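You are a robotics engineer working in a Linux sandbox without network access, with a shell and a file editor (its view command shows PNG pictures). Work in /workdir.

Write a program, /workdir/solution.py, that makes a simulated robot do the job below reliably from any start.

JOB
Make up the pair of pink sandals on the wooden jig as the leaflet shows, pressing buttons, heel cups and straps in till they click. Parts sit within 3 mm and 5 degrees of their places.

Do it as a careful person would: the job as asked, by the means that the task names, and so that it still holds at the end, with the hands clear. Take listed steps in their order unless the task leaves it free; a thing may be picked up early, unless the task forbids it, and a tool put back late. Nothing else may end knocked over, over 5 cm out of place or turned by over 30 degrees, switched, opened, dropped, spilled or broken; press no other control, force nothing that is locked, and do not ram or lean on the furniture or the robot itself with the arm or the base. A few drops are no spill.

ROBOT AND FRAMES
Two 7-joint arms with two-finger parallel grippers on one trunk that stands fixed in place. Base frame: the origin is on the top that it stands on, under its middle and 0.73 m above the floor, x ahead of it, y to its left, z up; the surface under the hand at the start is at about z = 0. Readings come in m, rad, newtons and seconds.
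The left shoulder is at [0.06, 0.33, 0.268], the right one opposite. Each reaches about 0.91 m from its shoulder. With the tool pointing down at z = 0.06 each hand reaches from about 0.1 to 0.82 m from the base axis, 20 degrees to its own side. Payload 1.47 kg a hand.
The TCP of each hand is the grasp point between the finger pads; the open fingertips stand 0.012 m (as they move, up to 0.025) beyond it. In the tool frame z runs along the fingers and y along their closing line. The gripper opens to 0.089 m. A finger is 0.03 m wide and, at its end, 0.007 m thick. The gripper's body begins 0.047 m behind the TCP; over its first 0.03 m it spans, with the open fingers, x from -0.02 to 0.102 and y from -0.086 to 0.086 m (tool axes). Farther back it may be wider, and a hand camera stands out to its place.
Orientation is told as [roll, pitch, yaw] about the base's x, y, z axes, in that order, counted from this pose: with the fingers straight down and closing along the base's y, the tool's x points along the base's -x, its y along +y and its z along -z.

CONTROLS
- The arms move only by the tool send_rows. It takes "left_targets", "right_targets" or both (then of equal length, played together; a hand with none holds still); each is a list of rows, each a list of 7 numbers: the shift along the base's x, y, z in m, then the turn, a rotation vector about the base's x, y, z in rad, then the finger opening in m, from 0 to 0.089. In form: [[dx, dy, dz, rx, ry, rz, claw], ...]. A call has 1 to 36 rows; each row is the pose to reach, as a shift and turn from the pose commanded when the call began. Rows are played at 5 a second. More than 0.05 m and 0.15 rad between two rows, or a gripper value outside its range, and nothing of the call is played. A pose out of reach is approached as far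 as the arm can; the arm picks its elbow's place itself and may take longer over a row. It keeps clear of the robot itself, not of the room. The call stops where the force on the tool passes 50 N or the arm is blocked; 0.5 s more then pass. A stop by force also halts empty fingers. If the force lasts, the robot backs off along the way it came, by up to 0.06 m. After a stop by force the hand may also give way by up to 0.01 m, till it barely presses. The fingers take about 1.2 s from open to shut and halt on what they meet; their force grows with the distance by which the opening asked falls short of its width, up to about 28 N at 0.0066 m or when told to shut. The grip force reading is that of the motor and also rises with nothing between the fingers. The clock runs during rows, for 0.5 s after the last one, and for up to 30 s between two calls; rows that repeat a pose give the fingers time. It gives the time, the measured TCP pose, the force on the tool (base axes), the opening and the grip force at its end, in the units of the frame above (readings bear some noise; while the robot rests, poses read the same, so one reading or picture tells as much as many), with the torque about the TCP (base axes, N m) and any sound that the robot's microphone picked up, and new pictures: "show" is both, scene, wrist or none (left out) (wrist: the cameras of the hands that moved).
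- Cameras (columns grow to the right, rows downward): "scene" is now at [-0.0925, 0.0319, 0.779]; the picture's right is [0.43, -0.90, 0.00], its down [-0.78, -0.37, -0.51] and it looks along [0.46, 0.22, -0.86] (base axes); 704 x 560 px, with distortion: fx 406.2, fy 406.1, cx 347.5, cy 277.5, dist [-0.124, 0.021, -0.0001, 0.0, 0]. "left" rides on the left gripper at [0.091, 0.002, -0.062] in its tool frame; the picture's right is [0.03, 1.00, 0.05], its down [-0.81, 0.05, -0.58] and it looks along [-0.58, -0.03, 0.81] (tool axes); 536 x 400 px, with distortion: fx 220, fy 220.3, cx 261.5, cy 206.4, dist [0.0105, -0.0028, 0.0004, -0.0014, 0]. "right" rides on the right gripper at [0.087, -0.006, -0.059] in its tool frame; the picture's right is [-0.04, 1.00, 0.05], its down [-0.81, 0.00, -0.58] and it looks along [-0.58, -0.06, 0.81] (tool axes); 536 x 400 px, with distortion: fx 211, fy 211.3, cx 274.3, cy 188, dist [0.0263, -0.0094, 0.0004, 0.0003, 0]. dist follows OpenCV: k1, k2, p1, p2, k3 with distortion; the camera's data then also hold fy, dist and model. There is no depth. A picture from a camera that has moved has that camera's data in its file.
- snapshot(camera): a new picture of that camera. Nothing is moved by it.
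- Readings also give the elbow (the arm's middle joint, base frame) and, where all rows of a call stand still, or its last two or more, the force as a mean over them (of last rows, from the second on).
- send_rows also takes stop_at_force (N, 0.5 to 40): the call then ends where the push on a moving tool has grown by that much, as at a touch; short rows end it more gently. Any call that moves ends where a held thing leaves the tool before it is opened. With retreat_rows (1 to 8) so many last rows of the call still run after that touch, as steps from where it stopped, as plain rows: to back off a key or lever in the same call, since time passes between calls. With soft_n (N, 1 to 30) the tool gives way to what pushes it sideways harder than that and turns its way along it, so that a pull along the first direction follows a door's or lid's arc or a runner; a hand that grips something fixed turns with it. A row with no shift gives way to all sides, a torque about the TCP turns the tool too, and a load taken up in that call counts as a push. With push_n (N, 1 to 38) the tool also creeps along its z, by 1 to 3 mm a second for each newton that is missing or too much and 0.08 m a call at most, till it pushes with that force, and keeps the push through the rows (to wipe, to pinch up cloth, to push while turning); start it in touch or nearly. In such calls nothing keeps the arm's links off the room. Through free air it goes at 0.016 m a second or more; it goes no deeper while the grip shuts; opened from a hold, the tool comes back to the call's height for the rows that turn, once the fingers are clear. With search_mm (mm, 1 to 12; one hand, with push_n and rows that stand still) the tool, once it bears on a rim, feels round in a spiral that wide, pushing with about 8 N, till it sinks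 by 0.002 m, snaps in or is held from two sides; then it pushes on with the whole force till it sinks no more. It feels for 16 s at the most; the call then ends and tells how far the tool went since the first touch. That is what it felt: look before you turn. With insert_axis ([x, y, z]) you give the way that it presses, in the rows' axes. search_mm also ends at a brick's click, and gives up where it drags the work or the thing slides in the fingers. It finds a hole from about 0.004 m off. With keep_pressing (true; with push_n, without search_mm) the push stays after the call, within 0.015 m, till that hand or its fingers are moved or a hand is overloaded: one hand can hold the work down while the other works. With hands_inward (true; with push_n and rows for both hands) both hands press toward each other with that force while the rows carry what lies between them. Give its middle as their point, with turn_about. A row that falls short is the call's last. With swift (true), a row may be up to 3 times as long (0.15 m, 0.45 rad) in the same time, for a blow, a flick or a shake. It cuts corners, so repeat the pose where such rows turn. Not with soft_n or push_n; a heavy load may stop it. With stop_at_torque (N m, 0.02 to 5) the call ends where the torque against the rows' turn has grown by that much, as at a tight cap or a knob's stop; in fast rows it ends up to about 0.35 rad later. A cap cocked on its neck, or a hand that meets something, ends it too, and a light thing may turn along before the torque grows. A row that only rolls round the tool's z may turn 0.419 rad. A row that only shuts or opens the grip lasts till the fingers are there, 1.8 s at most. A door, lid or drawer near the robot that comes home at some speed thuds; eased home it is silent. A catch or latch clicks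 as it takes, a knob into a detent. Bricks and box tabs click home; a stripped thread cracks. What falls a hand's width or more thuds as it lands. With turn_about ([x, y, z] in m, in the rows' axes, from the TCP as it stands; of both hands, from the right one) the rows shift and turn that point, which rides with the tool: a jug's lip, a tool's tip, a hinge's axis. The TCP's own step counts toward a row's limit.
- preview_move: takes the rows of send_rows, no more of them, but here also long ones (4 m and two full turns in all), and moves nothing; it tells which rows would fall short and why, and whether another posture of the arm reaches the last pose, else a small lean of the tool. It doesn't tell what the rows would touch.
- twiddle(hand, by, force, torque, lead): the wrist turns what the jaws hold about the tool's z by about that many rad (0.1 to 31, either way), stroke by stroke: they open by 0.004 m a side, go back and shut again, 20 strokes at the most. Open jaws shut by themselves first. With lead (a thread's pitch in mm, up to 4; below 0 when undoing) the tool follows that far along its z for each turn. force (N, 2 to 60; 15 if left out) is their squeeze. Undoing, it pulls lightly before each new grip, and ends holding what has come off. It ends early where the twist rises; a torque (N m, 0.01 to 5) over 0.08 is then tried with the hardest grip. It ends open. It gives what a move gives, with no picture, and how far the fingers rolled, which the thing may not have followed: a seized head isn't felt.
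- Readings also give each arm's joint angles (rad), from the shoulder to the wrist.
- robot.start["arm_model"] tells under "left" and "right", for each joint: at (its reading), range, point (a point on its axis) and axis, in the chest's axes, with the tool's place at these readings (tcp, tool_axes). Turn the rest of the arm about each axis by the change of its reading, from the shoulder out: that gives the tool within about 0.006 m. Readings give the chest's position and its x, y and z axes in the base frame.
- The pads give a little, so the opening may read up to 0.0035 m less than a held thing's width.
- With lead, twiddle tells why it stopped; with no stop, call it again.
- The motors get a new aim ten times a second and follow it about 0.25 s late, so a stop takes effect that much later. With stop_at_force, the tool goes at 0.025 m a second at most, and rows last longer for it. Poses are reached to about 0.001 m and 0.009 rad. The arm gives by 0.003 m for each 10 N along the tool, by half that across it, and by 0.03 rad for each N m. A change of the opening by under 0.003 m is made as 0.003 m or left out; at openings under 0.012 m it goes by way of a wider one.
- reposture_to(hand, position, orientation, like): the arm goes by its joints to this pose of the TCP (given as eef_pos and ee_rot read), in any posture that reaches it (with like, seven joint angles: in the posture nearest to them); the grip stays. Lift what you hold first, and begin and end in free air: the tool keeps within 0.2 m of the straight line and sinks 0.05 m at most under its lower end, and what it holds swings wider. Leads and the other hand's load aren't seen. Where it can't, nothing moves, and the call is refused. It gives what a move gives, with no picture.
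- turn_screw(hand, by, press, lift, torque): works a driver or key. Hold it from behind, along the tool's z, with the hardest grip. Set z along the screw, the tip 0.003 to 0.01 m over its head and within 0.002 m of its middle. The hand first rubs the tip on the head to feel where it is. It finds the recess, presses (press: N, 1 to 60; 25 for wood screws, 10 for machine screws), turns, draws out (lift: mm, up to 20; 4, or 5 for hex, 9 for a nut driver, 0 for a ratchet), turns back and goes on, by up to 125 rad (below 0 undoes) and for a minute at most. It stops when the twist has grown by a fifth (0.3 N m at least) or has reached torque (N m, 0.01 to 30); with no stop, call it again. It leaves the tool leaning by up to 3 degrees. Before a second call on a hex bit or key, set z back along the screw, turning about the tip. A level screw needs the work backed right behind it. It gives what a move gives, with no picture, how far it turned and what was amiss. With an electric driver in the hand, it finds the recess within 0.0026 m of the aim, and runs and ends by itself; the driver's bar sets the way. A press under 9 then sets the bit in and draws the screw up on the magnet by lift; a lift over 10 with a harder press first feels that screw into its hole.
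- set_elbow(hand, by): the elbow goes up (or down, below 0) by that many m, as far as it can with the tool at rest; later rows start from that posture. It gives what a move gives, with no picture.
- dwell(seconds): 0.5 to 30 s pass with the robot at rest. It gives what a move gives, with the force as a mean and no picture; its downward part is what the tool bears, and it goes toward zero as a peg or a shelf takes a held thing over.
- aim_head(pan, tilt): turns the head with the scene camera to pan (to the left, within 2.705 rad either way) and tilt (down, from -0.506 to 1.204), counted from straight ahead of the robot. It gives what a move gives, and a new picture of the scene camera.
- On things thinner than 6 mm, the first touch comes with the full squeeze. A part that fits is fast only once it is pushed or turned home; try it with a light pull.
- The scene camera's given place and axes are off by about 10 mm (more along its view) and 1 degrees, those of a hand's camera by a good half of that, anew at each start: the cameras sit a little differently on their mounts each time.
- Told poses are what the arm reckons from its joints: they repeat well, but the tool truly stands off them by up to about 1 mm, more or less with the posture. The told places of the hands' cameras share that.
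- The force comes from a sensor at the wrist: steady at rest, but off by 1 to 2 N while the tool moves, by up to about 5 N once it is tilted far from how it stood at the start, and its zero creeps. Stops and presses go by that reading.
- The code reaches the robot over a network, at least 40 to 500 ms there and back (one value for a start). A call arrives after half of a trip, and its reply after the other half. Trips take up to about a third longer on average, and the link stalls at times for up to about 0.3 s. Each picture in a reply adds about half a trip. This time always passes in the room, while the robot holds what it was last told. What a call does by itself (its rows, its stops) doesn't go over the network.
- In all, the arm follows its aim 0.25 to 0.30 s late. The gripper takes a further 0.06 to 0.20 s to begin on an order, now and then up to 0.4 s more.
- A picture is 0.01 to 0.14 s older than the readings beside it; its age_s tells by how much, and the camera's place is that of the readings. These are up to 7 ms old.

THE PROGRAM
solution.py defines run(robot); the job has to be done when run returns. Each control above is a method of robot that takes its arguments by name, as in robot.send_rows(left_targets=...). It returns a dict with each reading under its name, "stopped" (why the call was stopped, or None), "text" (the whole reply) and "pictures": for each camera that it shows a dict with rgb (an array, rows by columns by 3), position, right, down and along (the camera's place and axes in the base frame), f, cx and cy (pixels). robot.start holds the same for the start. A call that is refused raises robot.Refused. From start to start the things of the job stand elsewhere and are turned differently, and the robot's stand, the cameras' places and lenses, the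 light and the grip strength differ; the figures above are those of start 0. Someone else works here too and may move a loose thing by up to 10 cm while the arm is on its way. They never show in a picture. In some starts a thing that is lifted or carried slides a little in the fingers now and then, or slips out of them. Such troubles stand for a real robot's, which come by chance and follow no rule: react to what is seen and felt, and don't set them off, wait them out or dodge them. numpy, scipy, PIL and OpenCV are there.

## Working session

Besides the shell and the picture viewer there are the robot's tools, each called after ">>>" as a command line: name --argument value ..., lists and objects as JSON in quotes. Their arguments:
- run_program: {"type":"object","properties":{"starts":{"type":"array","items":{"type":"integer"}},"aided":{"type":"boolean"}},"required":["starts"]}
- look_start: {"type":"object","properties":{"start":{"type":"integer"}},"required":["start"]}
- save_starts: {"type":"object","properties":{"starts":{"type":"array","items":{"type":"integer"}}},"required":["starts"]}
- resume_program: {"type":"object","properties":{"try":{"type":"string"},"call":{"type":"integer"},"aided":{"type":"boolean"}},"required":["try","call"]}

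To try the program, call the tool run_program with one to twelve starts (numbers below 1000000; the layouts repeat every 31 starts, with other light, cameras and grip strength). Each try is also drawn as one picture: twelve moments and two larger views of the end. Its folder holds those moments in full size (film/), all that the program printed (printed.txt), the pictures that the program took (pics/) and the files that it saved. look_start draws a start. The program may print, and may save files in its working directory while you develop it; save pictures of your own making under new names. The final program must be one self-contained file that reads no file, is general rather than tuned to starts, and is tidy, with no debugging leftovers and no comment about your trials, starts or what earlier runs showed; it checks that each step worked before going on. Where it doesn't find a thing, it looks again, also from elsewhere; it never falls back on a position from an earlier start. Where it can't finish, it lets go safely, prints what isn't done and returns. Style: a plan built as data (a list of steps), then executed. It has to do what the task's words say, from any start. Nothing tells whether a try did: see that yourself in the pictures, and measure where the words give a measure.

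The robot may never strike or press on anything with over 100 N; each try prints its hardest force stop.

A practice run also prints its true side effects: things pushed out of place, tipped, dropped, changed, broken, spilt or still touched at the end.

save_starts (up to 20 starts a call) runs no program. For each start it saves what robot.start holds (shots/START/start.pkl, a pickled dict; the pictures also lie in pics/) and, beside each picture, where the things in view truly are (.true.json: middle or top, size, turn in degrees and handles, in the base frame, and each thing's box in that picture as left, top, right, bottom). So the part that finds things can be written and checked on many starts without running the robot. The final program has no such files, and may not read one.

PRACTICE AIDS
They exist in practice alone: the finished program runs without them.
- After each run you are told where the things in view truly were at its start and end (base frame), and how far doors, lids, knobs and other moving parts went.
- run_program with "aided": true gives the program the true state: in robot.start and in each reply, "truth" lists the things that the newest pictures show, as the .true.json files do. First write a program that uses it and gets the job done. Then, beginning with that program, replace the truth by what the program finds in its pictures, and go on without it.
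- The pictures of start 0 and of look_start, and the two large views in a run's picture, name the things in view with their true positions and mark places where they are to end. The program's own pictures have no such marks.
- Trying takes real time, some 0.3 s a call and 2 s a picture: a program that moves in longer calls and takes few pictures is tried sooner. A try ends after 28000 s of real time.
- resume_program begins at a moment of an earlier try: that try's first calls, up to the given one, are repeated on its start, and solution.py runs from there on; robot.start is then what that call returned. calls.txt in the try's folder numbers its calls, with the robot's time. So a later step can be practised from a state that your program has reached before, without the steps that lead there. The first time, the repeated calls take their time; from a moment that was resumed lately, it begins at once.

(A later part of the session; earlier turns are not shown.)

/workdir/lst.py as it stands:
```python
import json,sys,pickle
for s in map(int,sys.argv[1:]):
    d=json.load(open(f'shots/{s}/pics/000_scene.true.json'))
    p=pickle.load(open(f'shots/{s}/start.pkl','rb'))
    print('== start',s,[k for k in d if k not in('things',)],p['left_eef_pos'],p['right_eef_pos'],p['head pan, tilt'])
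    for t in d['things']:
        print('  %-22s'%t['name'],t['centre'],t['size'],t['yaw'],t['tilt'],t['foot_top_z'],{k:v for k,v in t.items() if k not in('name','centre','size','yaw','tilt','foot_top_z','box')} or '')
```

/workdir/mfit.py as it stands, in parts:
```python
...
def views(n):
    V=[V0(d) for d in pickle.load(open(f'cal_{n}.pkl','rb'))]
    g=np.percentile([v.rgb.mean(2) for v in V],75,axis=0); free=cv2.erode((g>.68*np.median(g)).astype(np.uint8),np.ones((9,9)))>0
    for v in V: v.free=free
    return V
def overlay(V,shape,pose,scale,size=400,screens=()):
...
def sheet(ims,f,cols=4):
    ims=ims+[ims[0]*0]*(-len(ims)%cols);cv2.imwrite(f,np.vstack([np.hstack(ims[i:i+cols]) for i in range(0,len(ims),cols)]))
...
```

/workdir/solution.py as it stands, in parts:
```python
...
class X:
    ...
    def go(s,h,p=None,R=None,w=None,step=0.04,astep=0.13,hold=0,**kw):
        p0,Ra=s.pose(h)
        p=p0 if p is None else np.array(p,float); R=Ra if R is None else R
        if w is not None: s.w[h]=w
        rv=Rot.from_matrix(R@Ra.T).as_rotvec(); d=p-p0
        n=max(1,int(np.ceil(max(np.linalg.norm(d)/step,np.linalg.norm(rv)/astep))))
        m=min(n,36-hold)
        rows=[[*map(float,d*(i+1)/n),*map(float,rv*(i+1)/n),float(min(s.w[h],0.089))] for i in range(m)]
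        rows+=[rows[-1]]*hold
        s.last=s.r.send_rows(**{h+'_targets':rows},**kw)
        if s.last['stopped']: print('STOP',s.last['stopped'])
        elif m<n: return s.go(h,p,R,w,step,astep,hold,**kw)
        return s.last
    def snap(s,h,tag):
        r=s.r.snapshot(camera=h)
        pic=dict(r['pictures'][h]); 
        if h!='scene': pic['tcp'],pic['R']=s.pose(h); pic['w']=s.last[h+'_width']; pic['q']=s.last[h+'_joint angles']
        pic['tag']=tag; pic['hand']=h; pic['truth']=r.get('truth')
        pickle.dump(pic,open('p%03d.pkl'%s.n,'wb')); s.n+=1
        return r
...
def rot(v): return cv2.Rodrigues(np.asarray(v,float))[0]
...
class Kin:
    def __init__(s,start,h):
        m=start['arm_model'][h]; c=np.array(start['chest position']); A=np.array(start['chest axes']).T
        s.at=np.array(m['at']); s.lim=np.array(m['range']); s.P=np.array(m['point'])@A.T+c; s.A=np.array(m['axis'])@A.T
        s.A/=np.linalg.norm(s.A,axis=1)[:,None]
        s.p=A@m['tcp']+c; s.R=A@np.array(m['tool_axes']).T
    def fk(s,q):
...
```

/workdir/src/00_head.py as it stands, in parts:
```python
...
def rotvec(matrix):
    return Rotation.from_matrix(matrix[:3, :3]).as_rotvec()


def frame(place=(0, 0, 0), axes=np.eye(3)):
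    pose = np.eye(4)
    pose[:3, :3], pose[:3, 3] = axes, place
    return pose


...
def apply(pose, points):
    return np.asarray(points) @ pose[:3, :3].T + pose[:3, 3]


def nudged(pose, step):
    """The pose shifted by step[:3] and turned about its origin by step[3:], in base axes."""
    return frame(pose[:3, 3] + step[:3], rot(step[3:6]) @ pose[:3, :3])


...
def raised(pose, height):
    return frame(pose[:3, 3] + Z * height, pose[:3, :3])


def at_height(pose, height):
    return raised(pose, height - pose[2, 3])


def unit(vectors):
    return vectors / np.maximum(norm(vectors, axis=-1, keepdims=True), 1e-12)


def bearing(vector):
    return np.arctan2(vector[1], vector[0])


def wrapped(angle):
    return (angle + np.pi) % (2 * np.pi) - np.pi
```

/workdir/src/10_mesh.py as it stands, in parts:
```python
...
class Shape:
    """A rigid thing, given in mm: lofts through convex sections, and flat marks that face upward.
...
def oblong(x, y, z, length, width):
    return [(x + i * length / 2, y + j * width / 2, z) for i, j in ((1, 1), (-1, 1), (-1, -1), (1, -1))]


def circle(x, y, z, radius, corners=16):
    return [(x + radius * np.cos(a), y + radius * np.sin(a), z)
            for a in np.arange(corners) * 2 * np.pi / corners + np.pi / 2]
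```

View /workdir/v/a.jpg

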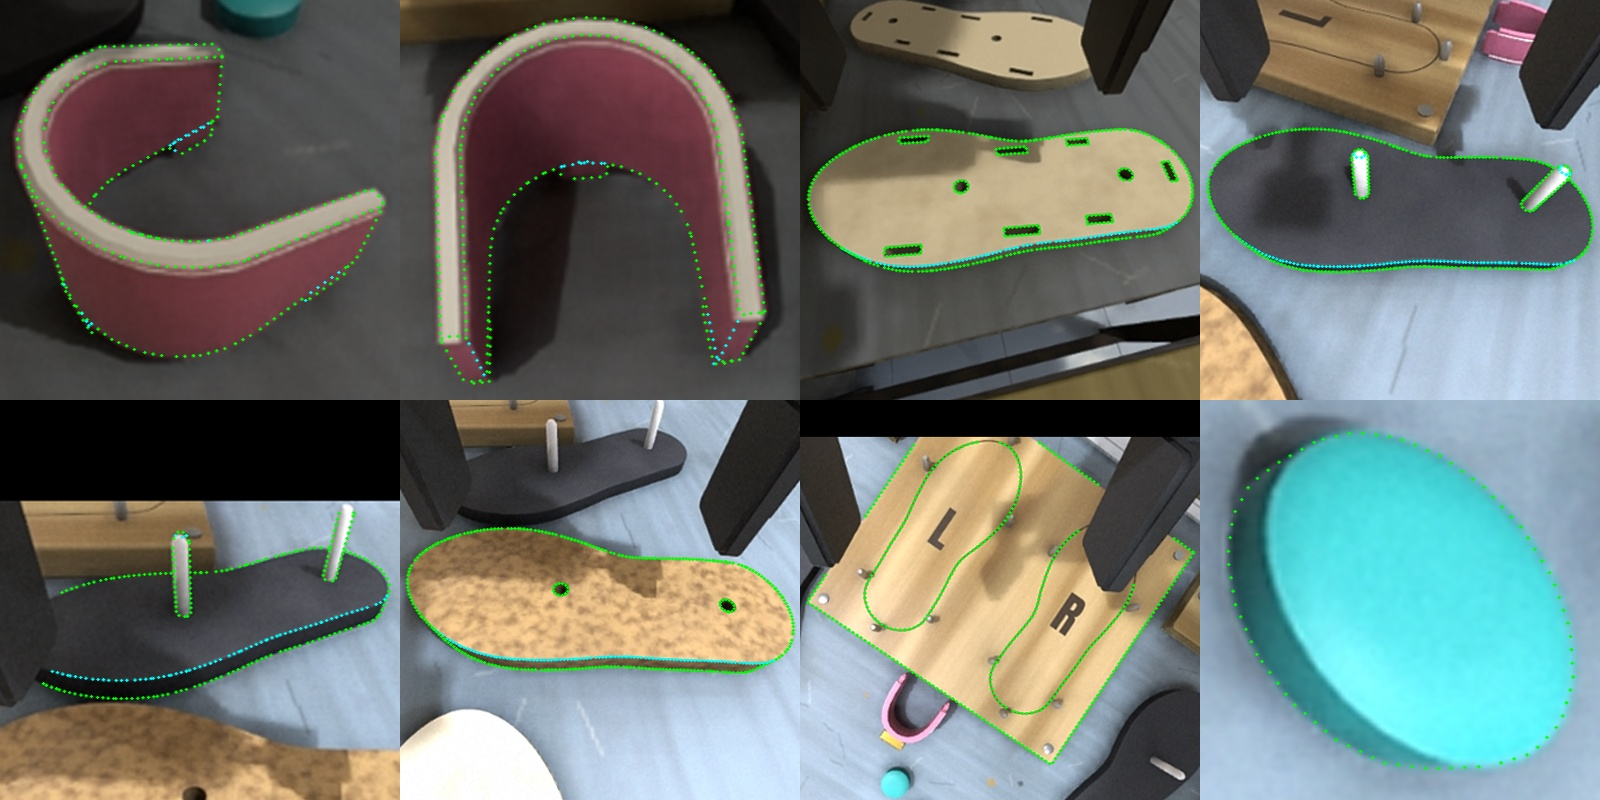

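```bash
cd /workdir
cat > src/11_shapes.py <<'E'
# The kit at scale 1, in mm, for the left sandal: x runs from the heel to the toe, y to the outer side.
OUTLINE = np.array([
    (-87.3, 1.0), (-85.2, 11.5), (-79.4, 20.4), (-70.5, 26.4), (-60, 27.9), (-45, 28.4), (-30, 29.3),
    (-15, 29.8), (-2, 31.1), (12, 33.5), (28, 35.2), (43, 34.8), (57.1, 30.8), (70.3, 23.2), (80.4, 13.6),
    (85.8, 4.6), (87.7, -4), (85.7, -12.9), (79.3, -21.4), (68.2, -29), (55.1, -33.6), (41, -35.3),
    (27, -33.9), (12, -30.1), (0.1, -26), (-9, -23.5), (-17, -23), (-30, -24.3), (-45, -25.8), (-60, -26.3),
    (-70.6, -25.1), (-79.7, -18.8), (-85.3, -9.7)])
THICKNESS = {"jig": 14.0, "outsole": 8.3, "midsole": 12.8, "footbed": 8.8}
DOWELS, DOWEL_TOP = [(-58.1, 0.7), (18.3, 0.7)], 36.4
JIG_SIZE, SANDAL_OFFSET = (210.3, 236.2), 59.95
TAB_DEPTH, CUP_RADIUS, CUP_TAB = 7.6, 20.85, 17.85
STRAPS = {"buckle strap": dict(at=(-6.8, 3.25), span=20.87, rise=35.9, top=44.5),
          "flower strap": dict(at=(42.15, -0.2), span=28.68, rise=23.6, top=33.6)}
SOLES = ("outsole", "midsole", "footbed")
UPPERS = ("heel cup", "buckle strap", "flower strap")
LEFT, RIGHT = 1, -1


def outline(side):
    """The sole's rim as a smooth loop that begins and ends at the heel."""
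    ahead = np.roll(OUTLINE, -1, 0)
    halfway = (9 * (OUTLINE + ahead) - np.roll(OUTLINE, 1, 0) - np.roll(ahead, -1, 0)) / 16
    return np.stack([halfway, ahead], 1).reshape(-1, 2) * (1, side)


def sole_shape(kind, side):
    rim, top = outline(side), THICKNESS[kind]
    body = [[(*a, 0), (*a, top), (*b, top), (*b, 0)] for a, b in zip(rim[:len(OUTLINE)], rim[::-1])]
    if kind == "outsole":
        profile = (top, 3.05), (DOWEL_TOP - 2.5, 3.05), (DOWEL_TOP, 2)
        dowels = [("white", [circle(x, y * side, z, radius, 10) for z, radius in profile]) for x, y in DOWELS]
        return Shape([("black", body)] + dowels)
    holes = [circle(x, y * side, top, 3.35) for x, y in DOWELS]
    if kind == "footbed":
        x, y = DOWELS[0]
        holes.append(oblong(x - CUP_RADIUS, y * side, top, 3.8, 10.8))
        for sign in (1, -1):
            holes.append(oblong(x + CUP_TAB, y * side + sign * CUP_RADIUS, top, 10.8, 3.8))
            holes += [oblong(strap["at"][0], strap["at"][1] * side + sign * strap["span"], top, 14.8, 3.8)
                      for strap in STRAPS.values()]
    return Shape([("cork" if kind == "midsole" else "cream", body)], [("hole", hole) for hole in holes])


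def jig_shape():
    top = THICKNESS["jig"]
    lines = [("line", [(x, y + side * SANDAL_OFFSET, top) for x, y in outline(side)]) for side in (LEFT, RIGHT)]
    return Shape([("wood", [oblong(-0.3, 0, z, *JIG_SIZE) for z in (0, top)])], lines)


def tab(x, y, length, width):
    taper = (2.6, 2) if length > width else (2, 2.6)
    return "pink", [oblong(x, y, 0, length, width), oblong(x, y, -4.6, length, width),
                    oblong(x, y, -TAB_DEPTH, length - taper[0], width - taper[1])]


def strap_shape(kind):
    span, rise, top = (STRAPS[kind][key] for key in ("span", "rise", "top"))
    angles = np.linspace(0, np.pi, 23)
    arch = np.c_[np.cos(angles), np.sin(angles)]
    arch /= (abs(arch) ** 2.5).sum(1, keepdims=True) ** 0.4
    normals = unit(np.sign(arch) * abs(arch) ** 1.5 / (span, rise))
    band = [[(x, *(point + normal * out)) for x, out, _ in oblong(0, 0, 0, 19, 4.2)]
            for point, normal in zip(arch * (span, rise), normals)]
    if kind == "buckle strap":
        ornament = "gold", [oblong(0, 0, z, 17.9, 19.3) for z in (37, top)]
    else:
        ornament = "white", [circle(0, 0, z, radius, 12) for z, radius in ((25.9, 10.6), (32.2, 10.6), (top, 8.2))]
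    return Shape([("pink", band), ornament, tab(0, span, 13.9, 3.3), tab(0, -span, 13.9, 3.3)])


def cup_shape():
    angles = np.r_[0, 0, np.linspace(0, np.pi, 15), np.pi, np.pi] + np.pi / 2
    normals = np.c_[np.cos(angles), np.sin(angles)]
    path = normals * CUP_RADIUS + np.outer(np.r_[24, 12, np.zeros(15), 12, 24], (1, 0))
    heights = np.interp(path[:, 0], (-CUP_RADIUS, 0, 24), (34.2, 30.4, 18.6))
    wall = [[(*(point + normal * out), z)
             for z, out in ((0, -2), (0, 2), (top, 1.8), (top + 1, 1.2), (top + 1, -1.2), (top, -1.8))]
            for point, normal, top in zip(path, normals, heights)]
    return Shape([("pink pink white white white pink", wall), tab(-CUP_RADIUS, 0, 3.2, 10),
                  tab(CUP_TAB, CUP_RADIUS, 10, 3.2), tab(CUP_TAB, -CUP_RADIUS, 10, 3.2)])


def button_shape():
    return Shape([("teal", [circle(0, 0, z, radius, 20) for z, radius in ((0, 11.6), (7, 11.6), (9, 8), (9.7, 3))])])


# Shapes by kind and side; the side is 0 for parts that fit either sandal.
SHAPES = {(kind, side): sole_shape(kind, side) for kind in SOLES for side in (LEFT, RIGHT)}
SHAPES.update({(kind, 0): strap_shape(kind) for kind in STRAPS})
SHAPES.update({("heel cup", 0): cup_shape(), ("button", 0): button_shape(), ("jig", 0): jig_shape()})

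WIDE_OPEN = 0.089


def fingertip(opening):
    """How far beyond the TCP the fingers end: they swing forward on their links as they close."""
    return np.sqrt(0.055 ** 2 - (opening / 2 - 0.009) ** 2) - 0.030


def hand_shape(opening):
    """What the gripper hides from its own camera, in the tool's frame."""
    tip, inner = fingertip(opening) / MM, opening / MM / 2
    lofts = [("unseen", [oblong(0, 0, -44, 44, 70), oblong(0, 0, -70, 70, 100), oblong(0, 0, -130, 80, 110)])]
    for sign in (1, -1):
        profile = (tip + 1.5, 0, 8), (tip - 18, 0, 10), (tip - 30, 0, 17), (tip - 52, 0, 35), (tip - 68, -20, 35)
        finger = [oblong(0, sign * (inner + (a + b) / 2), z, 33, b - a + 1) for z, a, b in profile]
        lofts.append(("unseen", finger + [oblong(0, sign * 35, -95, 33, 60)]))
    return Shape(lofts)


E
cat > src/20_arm.py <<'E'
# ---------------------------------------------------------------- arms

DOWN = np.diag([-1.0, 1.0, -1.0])


class Setback(Exception):
    """An action did not go as it should; the step is begun again from a fresh look."""


class Arm:
    """One arm with its camera. Poses are true ones: the readings, corrected by the calibration."""

    def __init__(self, robot, name):
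        self.robot, self.name = robot, name
        start = robot.start
        chest = frame(start["chest position"], np.array(start["chest axes"]).T)
        model = start["arm_model"][name]
        self.zero, self.limits = np.array(model["at"]), np.array(model["range"]).T + [[0.07], [-0.07]]
        self.pivots, self.axes = apply(chest, model["point"]), unit(model["axis"] @ chest[:3, :3].T)
        self.home = chest @ frame(model["tcp"], rot(rotvec(np.array(model["tool_axes"]).T)))
        self.shoulder = self.pivots[0]
        self.joint_errors, self.gains = np.zeros(7), np.ones(3, np.float32)
        self.read(start)
        self.aim, self.claw = self.told, min(self.opening, WIDE_OPEN)
        self.mount = self.told_mount = inv(self.told) @ told_camera(start["pictures"][name])

    def read(self, reply):
        self.joints = np.array(reply[self.name + "_joint angles"])
        turn = Rotation.from_euler("xyz", reply[self.name + "_ee_rot"]).as_matrix()
        self.told = frame(reply[self.name + "_eef_pos"], turn @ DOWN)
        self.opening, self.force = reply[self.name + "_width"], np.array(reply[self.name + "_ft_force"])
        self.stopped, self.clicked = reply["stopped"], "click" in reply["text"]

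    @property
    def pose(self):
        return nudged(self.told, self.chain(self.joints)[2] @ self.joint_errors)

    def chain(self, joints):
        """The tool's pose, the joints' places and the Jacobian at these joint angles."""
        turn, shift, pivots, axes = np.eye(3), np.zeros(3), np.zeros((7, 3)), np.zeros((7, 3))
        for k in range(7):
            pivots[k], axes[k] = turn @ self.pivots[k] + shift, turn @ self.axes[k]
            turn = turn @ rot(self.axes[k] * (joints[k] - self.zero[k]))
            shift = pivots[k] - turn @ self.pivots[k]
        tool = frame(shift, turn) @ self.home
        return tool, pivots, np.r_[np.cross(axes, tool[:3, 3] - pivots).T, axes.T]

    def solve(self, goal, joints):
        """Joint angles for the goal, found from the given ones with the elbow kept up; or None."""
        low, high = self.limits
        joints = np.clip(joints, low, high)
        for count in range(40):
            tool, _, jacobian = self.chain(joints)
            weights = np.array([1, 1, 1, .2, .2, .2])
            error, jacobian = gap(goal, tool) * weights, jacobian * weights[:, None]
            wish = -0.5 * joints[2] * np.eye(7)[2] * (count < 20)
            for _ in range(2):
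                step = wish + jacobian.T @ np.linalg.solve(jacobian @ jacobian.T + 1e-4 * np.eye(6),
                                                           error - jacobian @ wish)
                held = ((joints <= low) & (step < 0)) | ((joints >= high) & (step > 0))
                jacobian[:, held] = 0
            if abs(step).max() < 0.002:
                break
            joints = np.clip(joints + step * min(1, 0.5 / abs(step).max()), low, high)
        return joints if norm(error) < 0.001 and joints[3] > 0.62 and abs(joints[4]) < 2.2 else None

    def stretch(self, goal):
        """About how far the wrist is from the shoulder with the tool at the goal."""
        knuckle = apply(goal, (0, 0, -0.247)) - self.shoulder
        outward = unit(knuckle * (1, 1, 0))
        return norm(knuckle - 0.076 * unit(outward - goal[:3, 2] * (outward @ goal[:3, 2])))

    def posture(self, goal):
        """Comfortable joint angles for the goal, or None."""
        if not 0.1 < self.stretch(goal) < 0.66:
            return None
        heading = bearing(apply(goal, (0, 0, -0.247)) - self.shoulder)
        seed = np.array([heading * self.axes[0, 2], 0.2, 0, 2, 0, 1.2, 0])
        roll = wrapped(bearing(goal[:3, 0]) - bearing(self.chain(seed)[0][:3, 0]))
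        roll *= np.sign(self.chain(seed)[2][5, 6])
        rolls = [roll] if abs(roll) < 2.2 else [roll, roll - np.sign(roll) * 2 * np.pi]
        found = [self.solve(goal, np.r_[seed[:6], roll]) for roll in rolls]
        found = [joints for joints in found if joints is not None]
        return min(found, key=lambda q: abs(q[2]) + 0.06 * abs(q[6] - self.joints[6]), default=None)

    def rows(self, path, pace):
        """Rows through the poses of the path, at most pace metres apart, and the aims that they stand for."""
        error = self.chain(self.joints)[2] @ self.joint_errors
        aims, last = [], self.aim
        for pose in path:
            step = gap(nudged(pose, -error), last)
            count = int(max(norm(step[:3]) / pace, norm(step[3:]) / 0.145)) + 1
            aims += [nudged(last, step * (k + 1) / count) for k in range(count)]
            last = aims[-1]
        return aims

    def move(self, *path, claw=None, pace=0.048, rest=0, **options):
        """Moves in straight lines through the poses; tells whether it got through without a stop."""
        if claw is not None:
            self.claw = float(np.clip(claw, 0, WIDE_OPEN))
        aims = self.rows(path, pace) or [self.aim]
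        aims += aims[-1:] * rest
        for first in range(0, len(aims), 36):
            batch = aims[first:first + 36]
            rows = [[*map(float, gap(aim, self.aim)), self.claw] for aim in batch]
            self.read(self.robot.send_rows(**{self.name + "_targets": rows}, **options))
            lag = gap(batch[-1], self.told)
            kept = not self.stopped and "push_n" not in options and norm(lag[:3]) < 0.012 and norm(lag[3:]) < 0.04
            self.aim = batch[-1] if kept else self.told
            if self.stopped:
                return False
        return True

    def can_follow(self, path):
        rows = [[*map(float, gap(aim, self.aim)), self.claw] for aim in self.rows(path, 0.048)]
        rows = rows[::-1][::len(rows) // 36 + 1][::-1]
        return "fall short" not in self.robot.preview_move(**{self.name + "_targets": rows})["text"]

    def swing(self, goal, joints):
        """Goes to the goal by the joints, into the posture nearest to the given one."""
        angles = Rotation.from_matrix(goal[:3, :3] @ DOWN).as_euler("xyz")
        self.read(self.robot.reposture_to(hand=self.name, position=goal[:3, 3].tolist(),
                                          orientation=angles.tolist(), like=joints.tolist()))
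        self.aim = self.told

    def facing(self, target, distance, yaw, lean):
        """The tool pose in which the camera looks at the target, leaning from straight down toward yaw."""
        axis = self.mount[:3, 2]
        turn = rot(Z * yaw) @ rot(Y * (np.arctan2(-axis[0], axis[2]) - lean)) @ DOWN
        return frame(target - turn @ apply(self.mount, Z * distance), turn)

    def look(self):
        return View(self, self.robot.snapshot(camera=self.name)["pictures"][self.name])


E
cat > src/25_view.py <<'E'
# ---------------------------------------------------------------- pictures and calibration

def told_camera(picture):
    return frame(picture["position"], rot(rotvec(np.c_[picture["right"], picture["down"], picture["along"]])))


class View:
    """A hand camera's picture, freed of lens distortion, and where it was taken from."""

    def __init__(self, arm, picture):
        self.arm, self.opening = arm, arm.opening
        self.lens = np.array([[picture["f"], 0, picture["cx"] - 0.5],
                              [0, picture.get("fy", picture["f"]), picture["cy"] - 0.5], [0, 0, 1]])
        height, width = picture["rgb"].shape[:2]
        warp = cv2.initUndistortRectifyMap(self.lens, np.array(picture.get("dist", np.zeros(5))), None,
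                                           self.lens, (width, height), cv2.CV_32FC1)
        self.raw = cv2.remap(picture["rgb"], *warp, cv2.INTER_CUBIC, borderMode=cv2.BORDER_REPLICATE)
        self.filled = (warp[0] > 0) & (warp[0] < width - 1) & (warp[1] > 0) & (warp[1] < height - 1)
        self.told = told_camera(picture) @ inv(arm.told_mount)
        self.jacobian = arm.chain(arm.joints)[2]
        self.features = None
        self.update()

    def update(self):
        """Takes up the arm's present calibration."""
        self.tool = nudged(self.told, self.jacobian @ self.arm.joint_errors)
        self.pose = self.tool @ self.arm.mount
        self.eye = self.pose[:3, 3]
        self.rgb = cv2.GaussianBlur(self.raw * self.arm.gains, (0, 0), 0.6)
        free = self.filled & (self.shadow(hand_shape(self.opening), self.tool, 1) == 0)
        self.free = cv2.erode(free.astype(np.uint8), np.ones((5, 5)), borderValue=0)

    def project(self, points):
        seen = (points - self.eye) @ (self.pose[:3, :3] @ self.lens.T)
        return seen[..., :2] / np.maximum(seen[..., 2:], 1e-3)

    def rays(self, pixels):
        return np.c_[pixels, np.ones(len(pixels))] @ np.linalg.inv(self.lens).T @ self.pose[:3, :3].T

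    def shows(self, pixels):
        shown = (pixels > 0).all(-1) & (pixels < np.array(self.free.shape[::-1]) - 1).all(-1)
        columns, rows = pixels[shown].round().astype(int).T
        shown[shown] = self.free[rows, columns] > 0
        return shown

    def shadow(self, shape, pose, scale):
        """The pixels that the shape would cover."""
        mask = np.zeros(self.raw.shape[:2], np.uint8)
        points = apply(pose, shape.points * scale)
        front = np.linalg.det((points - self.eye)[shape.faces]) < 0
        for corners in (self.project(points).clip(-2000, 2000) * 8).round().astype(np.int32)[shape.faces[front]]:
            cv2.fillConvexPoly(mask, corners, 1, shift=3)
        return mask


def feature_tracks(views):
    """Spots seen in three views or more: for each sighting its view, its spot and its camera ray."""
    for view in views:
        if view.features is None:
            sift = cv2.SIFT_create(nfeatures=1000, contrastThreshold=0.012, enable_precise_upscale=True)
            spots, looks = sift.detectAndCompute(cv2.cvtColor(view.raw, cv2.COLOR_RGB2GRAY), view.free)
            rays = view.rays(np.array([spot.pt for spot in spots])) @ view.pose[:3, :3]
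            view.features = rays, np.sqrt(looks / looks.sum(1, keepdims=True))
    groups = {}
    for (i, one), (j, other) in itertools.combinations(enumerate(views), 2):
        likeness = one.features[1] @ other.features[1].T
        a, b = np.arange(len(likeness)), likeness.argmax(1)
        clear = (likeness.argmax(0)[b] == a) & (1 - likeness[a, b] < 0.65 * (1 - np.partition(likeness, -2)[:, -2]))
        a, b = a[clear], b[clear]
        u, v = one.features[0][a] @ one.pose[:3, :3].T, other.features[0][b] @ other.pose[:3, :3].T
        across, base = np.cross(u, v), other.eye - one.eye
        depths = [(np.cross(base, ray) * across).sum(1) / ((across ** 2).sum(1) + 1e-12) for ray in (v, u)]
        meet = (abs(unit(across) @ base) < 0.03) & (np.minimum(*depths) > 0.06) & (np.maximum(*depths) < 0.8)
        for p, q in zip(a[meet], b[meet]):
            group = groups.get((i, p), {(i, p)}) | groups.get((j, q), {(j, q)})
            groups.update(dict.fromkeys(group, group))
    tracks = sorted({tuple(sorted(group)) for group in groups.values()})
    tracks = [track for track in tracks if 3 <= len(track) == len(dict(track))]
    if len(tracks) < 30:
        raise Setback("the pictures have too little in common to calibrate the cameras")
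    seen_in, spot, number = np.array([(i, k, p) for k, track in enumerate(tracks) for i, p in track]).T
    return seen_in, spot, np.array([views[i].features[0][p] for i, p in zip(seen_in, number)])


def calibrate(arms, views):
    """Finds how each camera sits on its hand and how far the joints misread; returns the spots located."""
    seen_in, spot, rays = feature_tracks(views)
    spreads = np.r_[[0.02] * 3, [0.03] * 3, [0.0008] * 7]
    firsts = np.flatnonzero(np.diff(spot, prepend=-1))

    def settings(state):
        return {arm: (nudged(arm.told_mount, values[:6]), values[6:])
                for arm, values in zip(arms, state.reshape(len(arms), -1) * spreads)}

    def locate(state):
        setting = settings(state)
        cameras = np.array([nudged(view.told, view.jacobian @ setting[view.arm][1]) @ setting[view.arm][0]
                            for view in views])[seen_in]
        turns, eyes = cameras[:, :3, :3], cameras[:, :3, 3]
        sight = unit(np.einsum("nij,nj->ni", turns, rays))
        across = (np.eye(3) - sight[:, :, None] * sight[:, None]) * ((weights / depths) ** 2)[:, None, None]
        hold = np.add.reduceat(across, firsts) + 1e-9 * np.eye(3)
        places = np.linalg.solve(hold, np.add.reduceat(across @ eyes[:, :, None], firsts))[:, :, 0]
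        seen = np.einsum("nji,nj->ni", turns, places[spot] - eyes)
        depth = np.maximum(seen[:, 2], 0.03)
        return (seen[:, :2] / depth[:, None] - rays[:, :2]) * views[0].lens[0, 0], depth, places, hold

    state, weights, depths = np.zeros(len(arms) * len(spreads)), np.ones(len(spot)), np.full(len(spot), 0.3)
    for spread in (16, 8, 4, 2, 1, .6, .5):
        misses, depths, _, _ = locate(state)
        weights = (1 + (misses ** 2).sum(1) / spread ** 2) ** -0.5
        state = least_squares(lambda s: np.r_[(locate(s)[0] * weights[:, None]).ravel(), 0.4 * s], state,
                              max_nfev=3).x
    for arm, (mount, joint_errors) in settings(state).items():
        arm.mount, arm.joint_errors = mount, joint_errors
    for view in views:
        view.update()
    misses, _, places, hold = locate(state)
    agreed = np.add.reduceat(norm(misses, axis=1) < 0.8, firsts) >= 3
    return places[agreed & (np.linalg.eigvalsh(hold)[:, 0] > 0.3)]


E
cat > build.py <<'E'
import glob,sys
# build.py [-n MAXPREFIX] [dev files...]
a=sys.argv[1:]; top='99'
if a[:1]==['-n']: top=a[1]; a=a[2:]
s=''.join(open(f).read() for f in sorted(glob.glob('src/*.py')) if f[4:6]<=top).rstrip('\n')+'\n'
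for f in a: s+='\n\n'+open(f).read()
open('solution.py','w').write(s); compile(s,'solution.py','exec'); print(s.count('\n'),'lines')
E
mkdir -p dev; cat > dev/rec.py <<'E'
import pickle, time, traceback
np.set_printoptions(suppress=True, precision=2, linewidth=200)
LOG = open('log.txt', 'w')
def log(*a):
    print(f'[{Rec.n} t{Rec.t:.0f}]', *a, file=LOG, flush=True)
class Rec:
    n = 0; t = 0
    def __init__(s, r):
        s.r = r; s.start = r.start; s.Refused = r.Refused; s.f = open('rec.pkl', 'wb'); pickle.dump(('start', {}, dict(r.start)), s.f); Rec.truth = r.start.get('truth'); Rec.last = r.start
    def __getattr__(s, name):
        def call(**kw):
            try: r = getattr(s.r, name)(**kw)
            except s.r.Refused as e:
                pickle.dump((name, kw, str(e)), s.f); log('REFUSED', name, str(e)); raise
            Rec.n += 1; Rec.t = r.get('t', Rec.t); pickle.dump((name, kw, dict(r)), s.f); s.f.flush()
            if r.get('pictures'): Rec.truth = r.get('truth')
            if 't' in r:
                Rec.last = r
                extra = [l for l in r['text'].split('\n') if not l.startswith(('t:', 'left_', 'right_', 'chest', 'head', 'left joints', 'right joints'))]
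                if extra: log('  >', ' | '.join(extra)[:260])
            elif name == 'preview_move' and 'short' in r['text']: log('  >', r['text'][:200])
            return r
        return call
E
cat > dev/mech.py <<'E'
def run(robot):
    robot = Rec(robot); T = robot.start['truth']
    L, R = arms = Arm(robot, 'left'), Arm(robot, 'right')
    def spot(arm, az, r, z, rel, pitch): return frame(arm.shoulder*(1,1,0) + rot(Z*az*DEG)@(r,0,z), rot(Z*(az+rel)*DEG)@rot(Y*pitch*DEG)@DOWN)
    def travel(arm, goal, h=0.12, **kw):
        a = at_height(arm.pose, max(h, arm.pose[2,3])); b = at_height(goal, max(h, goal[2,3]))
        q = arm.posture(goal); qb = arm.solve(b, q); qa = arm.solve(a, arm.joints)
        n = int(max(abs(qb-qa).max()/.135, norm(b[:3,3]-a[:3,3])/.04))+1
        path = [a]+[arm.chain(qa+(qb-qa)*k/n)[0] for k in range(1,n)]+[b, goal]
        t = Rec.t; ok = arm.can_follow(path); arm.move(*path, rest=1, **kw)
        log('travel', ok, 'dt %.1f'%(Rec.t-t), gap(goal, arm.pose)*1000, 'q', arm.joints, 'want', q)
    V = []
    for arm, m in ((R,-1),(L,1)):
        if arm is R: travel(L, spot(L, 50,.3,.32,-40,0))
        for az, r, z, rel, p in [(-45,.38,.28,30,0),(-40,.36,.2,110,30),(-10,.34,.26,180,15),(-20,.36,.2,250,30),(0,.36,.25,320,10),(35,.33,.3,320,0)]:
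            travel(arm, spot(arm, az*m, r, z, rel*m, p)); V.append(arm.look())
    t = time.time(); cloud = calibrate(arms, V); log('cal', time.time()-t, len(cloud), [(gap(a.mount,a.told_mount)*1000, a.joint_errors*1000) for a in arms])
    def tr(name, i=0):
        k = [k for k in T if name in k['name']][i]; return k, frame(k['centre'], rot(Z*k['yaw']*DEG))
    s = tr('outsole')[0]['size'][0]/.175; z0 = tr('outsole')[0]['foot_top_z'][0]
    c = (tr('heel',0)[1]+tr('heel',1)[1])/2
    jig = max((Fit(V, SHAPES['jig',0], at_height(c@frame((x,0,0)), z0), s, [.01,.01,.003,0,0,.03,.01], spans=(9,7,4,2.5,1.5)) for x in np.arange(-.12,-.05,.015)), key=lambda f: f.score)
    log('jig', jig.score, jig.pose[:3,3]*1000, jig.scale*175, inv(jig.pose)@c[:,3]*1000); s = jig.scale; z0 = jig.pose[2,3]; J = jig.pose
    arm = L; g = J@frame((-.06,0,.07), rot(Z*1.57)@DOWN); travel(arm, g)
    for w in (.06,.02,0): arm.move(claw=w, rest=1); arm.look(); log('w', arm.opening)
    for d in [.3,.6,.9,.6,.3,0,-.3]:
        arm.move(nudged(g, np.r_[d*MM,0,0,0,0,d*.005])); log('step', d, gap(arm.pose,g)*1000)
    for d in [10,0,10,0]:
        arm.move(raised(g,d*MM)); log('z', d, gap(arm.pose,g)*1000)
    arm.move(raised(g,-.04), stop_at_force=3, pace=.002); log('touch', (arm.pose[2,3]-z0-.014*s)*1000, fingertip(0), arm.force)
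    arm.move(rest=1); log('still', (arm.pose[2,3]-z0-.014*s)*1000, arm.force)
    arm.move(g); log('back', gap(arm.pose,g)*1000)
    S = J@frame(np.array([0,SANDAL_OFFSET,14])*MM*s); base, bpose = SHAPES['jig',0], J
    sg = ((-23,2.6,2), 2.7, 54)
    for kind, side, name, i, at, (gp, gy, w), lead in [('outsole',1,'left black',0,(0,0,0),sg,12),('midsole',1,'left cork',0,(0,0,8.3),sg,28),('footbed',1,'left cream',0,(0,0,21.1),sg,15),
            ('button',0,'button',0,(*DOWELS[0],29.9),((0,0,2),0,23),6.5),('button',0,'button',2,(*DOWELS[1],29.9),((0,0,2),0,23),6.5),('heel cup',0,'heel',0,(*DOWELS[0],29.9),((6,0,8),0,46),7.6),
            ('buckle strap',0,'buckle',0,(*STRAPS['buckle strap']['at'],29.9),((0,0,38),0,19.3),7.6),('flower strap',0,'flower',1,(*STRAPS['flower strap']['at'],29.9),((0,0,26.3),0,21),7.6)]:
        sh = SHAPES[kind,side]; k, P = tr(name,i); w *= MM*s
        if kind == 'button': P[:3,:3] = rot(Z*(bearing(P[:3,3]-arm.shoulder)+1.5))
        P = P@frame(-sh.middle*s); G = frame(np.array(gp)*MM*s+Z*fingertip(w), rot(Z*gy*DEG)@DOWN)
        log('=====', kind); travel(arm, raised(P@G,.06), claw=w+.02); v = arm.look()
        f = Fit([v], sh, P, s, [.003,.003,.0003,0,0,.03*(kind!='button'),0]); log('fit', f.score, gap(f.pose,P)*1000); P = f.pose
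        arm.move(raised(P@G,.015)); arm.move(P@G, stop_at_force=6); log('down', gap(arm.pose,P@G)*1000, arm.force)
        arm.move(claw=0); log('grip', arm.opening*1000, w*1000, arm.force, Rec.last['left_gripper_force']); H = inv(arm.pose)@P
        goal = S@frame(np.array(at)*MM*s); lead *= MM*s
        for up in (.04,.003):
            if up > .01: travel(arm, raised(goal@inv(H), lead+up))
            else: arm.move(raised(goal@inv(H), lead+up), rest=1)
            v = arm.look(); f = Fit([v], sh, v.tool@H, s, [.002,.001,.001,.02,.04,.02*(kind!='button'),0], axes=v.tool[:3,:3])
            log('held', f.score, f.count, gap(inv(v.tool)@f.pose,H)*1000, 'vs nominal', gap(inv(v.tool)@f.pose,inv(G))*1000); H = inv(v.tool)@f.pose
            b = Fit([v], base, bpose, s, [.001,.001,.0005,0,0,.005,0], spans=(4,2.5,1.5), screens=[apply(f.pose,sh.points*s)[sh.faces]])
            log('base', b.score, b.count, gap(b.pose,bpose)*1000)
            if up > .01 or side == 0: S = b.pose@inv(bpose)@S; bpose = b.pose; goal = S@frame(np.array(at)*MM*s)
        for up in ([lead*.6,.001,-.001] if side else [.005,.003,.002,.001,0,-.002,-.004,-.006,-.008,-.01]):
            ok = arm.move(raised(goal@inv(H), up), pace=.005, **({'stop_at_force':12} if side else {})); log('in', up*1000, gap(arm.pose@H,goal)*1000, arm.force)
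            if not ok or arm.clicked or arm.force[2]>33: break
        arm.move(claw=w+.012); arm.move(raised(goal@inv(H),.07), rest=1); v = arm.look()
        f = Fit([v], sh, goal, s, [.002,.002,.001,0,0,.02*(kind!='button'),0], spans=(4,2.5,1.5)); log('after', f.score, gap(f.pose,goal)*1000, apply(f.pose,sh.middle*s)*1000, [(k['centre'],k['yaw'],k['tilt'],k['foot_top_z']) for k in Rec.truth if name in k['name']])
        if side: S = at_height(f.pose, S[2,3]); base, bpose = sh, at_height(f.pose, goal[2,3])
E
python3 build.py dev/rec.py dev/mech.py; python3 lst.py 27 | cut -c1-90
```

```text
714 lines
== start 27 ['time_s'] [0.3693, 0.4007, 0.3075] [0.3893, 0.0421, 0.2988] [0.384, 1.026]
  left black outsole     [0.433, 0.44, 0.013] [0.179, 0.072, 0.037] -23.0 0 [-0.006, 0.032
  left cork midsole      [0.298, 0.004, 0.001] [0.179, 0.072, 0.013] 167.0 0 [-0.006, 0.00
  left cream footbed     [0.48, 0.616, -0.001] [0.179, 0.072, 0.009] -26.0 0 [-0.006, 0.00
  right black outsole    [0.291, 0.101, 0.013] [0.179, 0.072, 0.037] -23.0 0 [-0.006, 0.03
  right cork midsole     [0.458, 0.529, 0.001] [0.179, 0.072, 0.013] 163.0 0 [-0.006, 0.00
  right cream footbed    [0.278, -0.098, -0.001] [0.179, 0.072, 0.009] 10.0 0 [-0.006, 0.0
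  teal cushion button    [0.3, 0.461, -0.001] [0.024, 0.024, 0.01] -19.0 0 [-0.006, 0.004]
  teal cushion button    [0.182, 0.265, -0.001] [0.024, 0.024, 0.01] 148.0 0 [-0.006, 0.00
  pink heel cup          [0.583, 0.416, 0.02] [0.048, 0.047, 0.043] -13.0 0 [-0.001, 0.042
  pink buckle strap      [0.607, 0.497, 0.026] [0.02, 0.047, 0.053] -13.0 0 [-0.001, 0.052
  pink flower strap      [0.741, 0.479, 0.005] [0.022, 0.063, 0.042] 164.0 88 [-0.007, 0.0
  teal cushion button    [0.314, 0.189, -0.001] [0.024, 0.024, 0.01] 161.0 0 [-0.006, 0.00
  teal cushion button    [0.261, 0.294, -0.001] [0.024, 0.024, 0.01] 139.0 0 [-0.006, 0.00
  pink heel cup          [0.54, -0.114, 0.016] [0.048, 0.047, 0.043] 164.0 0 [-0.006, 0.03
  pink buckle strap      [0.484, -0.039, 0.026] [0.02, 0.047, 0.053] -13.0 0 [-0.001, 0.05
  pink flower strap      [0.463, -0.129, 0.02] [0.022, 0.063, 0.042] -13.0 0 [-0.001, 0.04
```

```bash
cd /workdir && ls && wc -l src/*.py dev/*.py
```

```text
ba.py
build.py
cal_0.pkl
cal_1.pkl
cal_14.pkl
cal_28.pkl
dev
ed.py
lst.py
mfit.py
mos.py
pics
rect.py
runs
shots
solution.py
src
start0
t1.py
t2.py
t3.py
v
xlib.py
   73 src/00_head.py
   62 src/10_mesh.py
  110 src/11_shapes.py
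  135 src/20_arm.py
  122 src/25_view.py
  128 src/30_fit.py
   59 dev/mech.py
   23 dev/rec.py
  712 total
```

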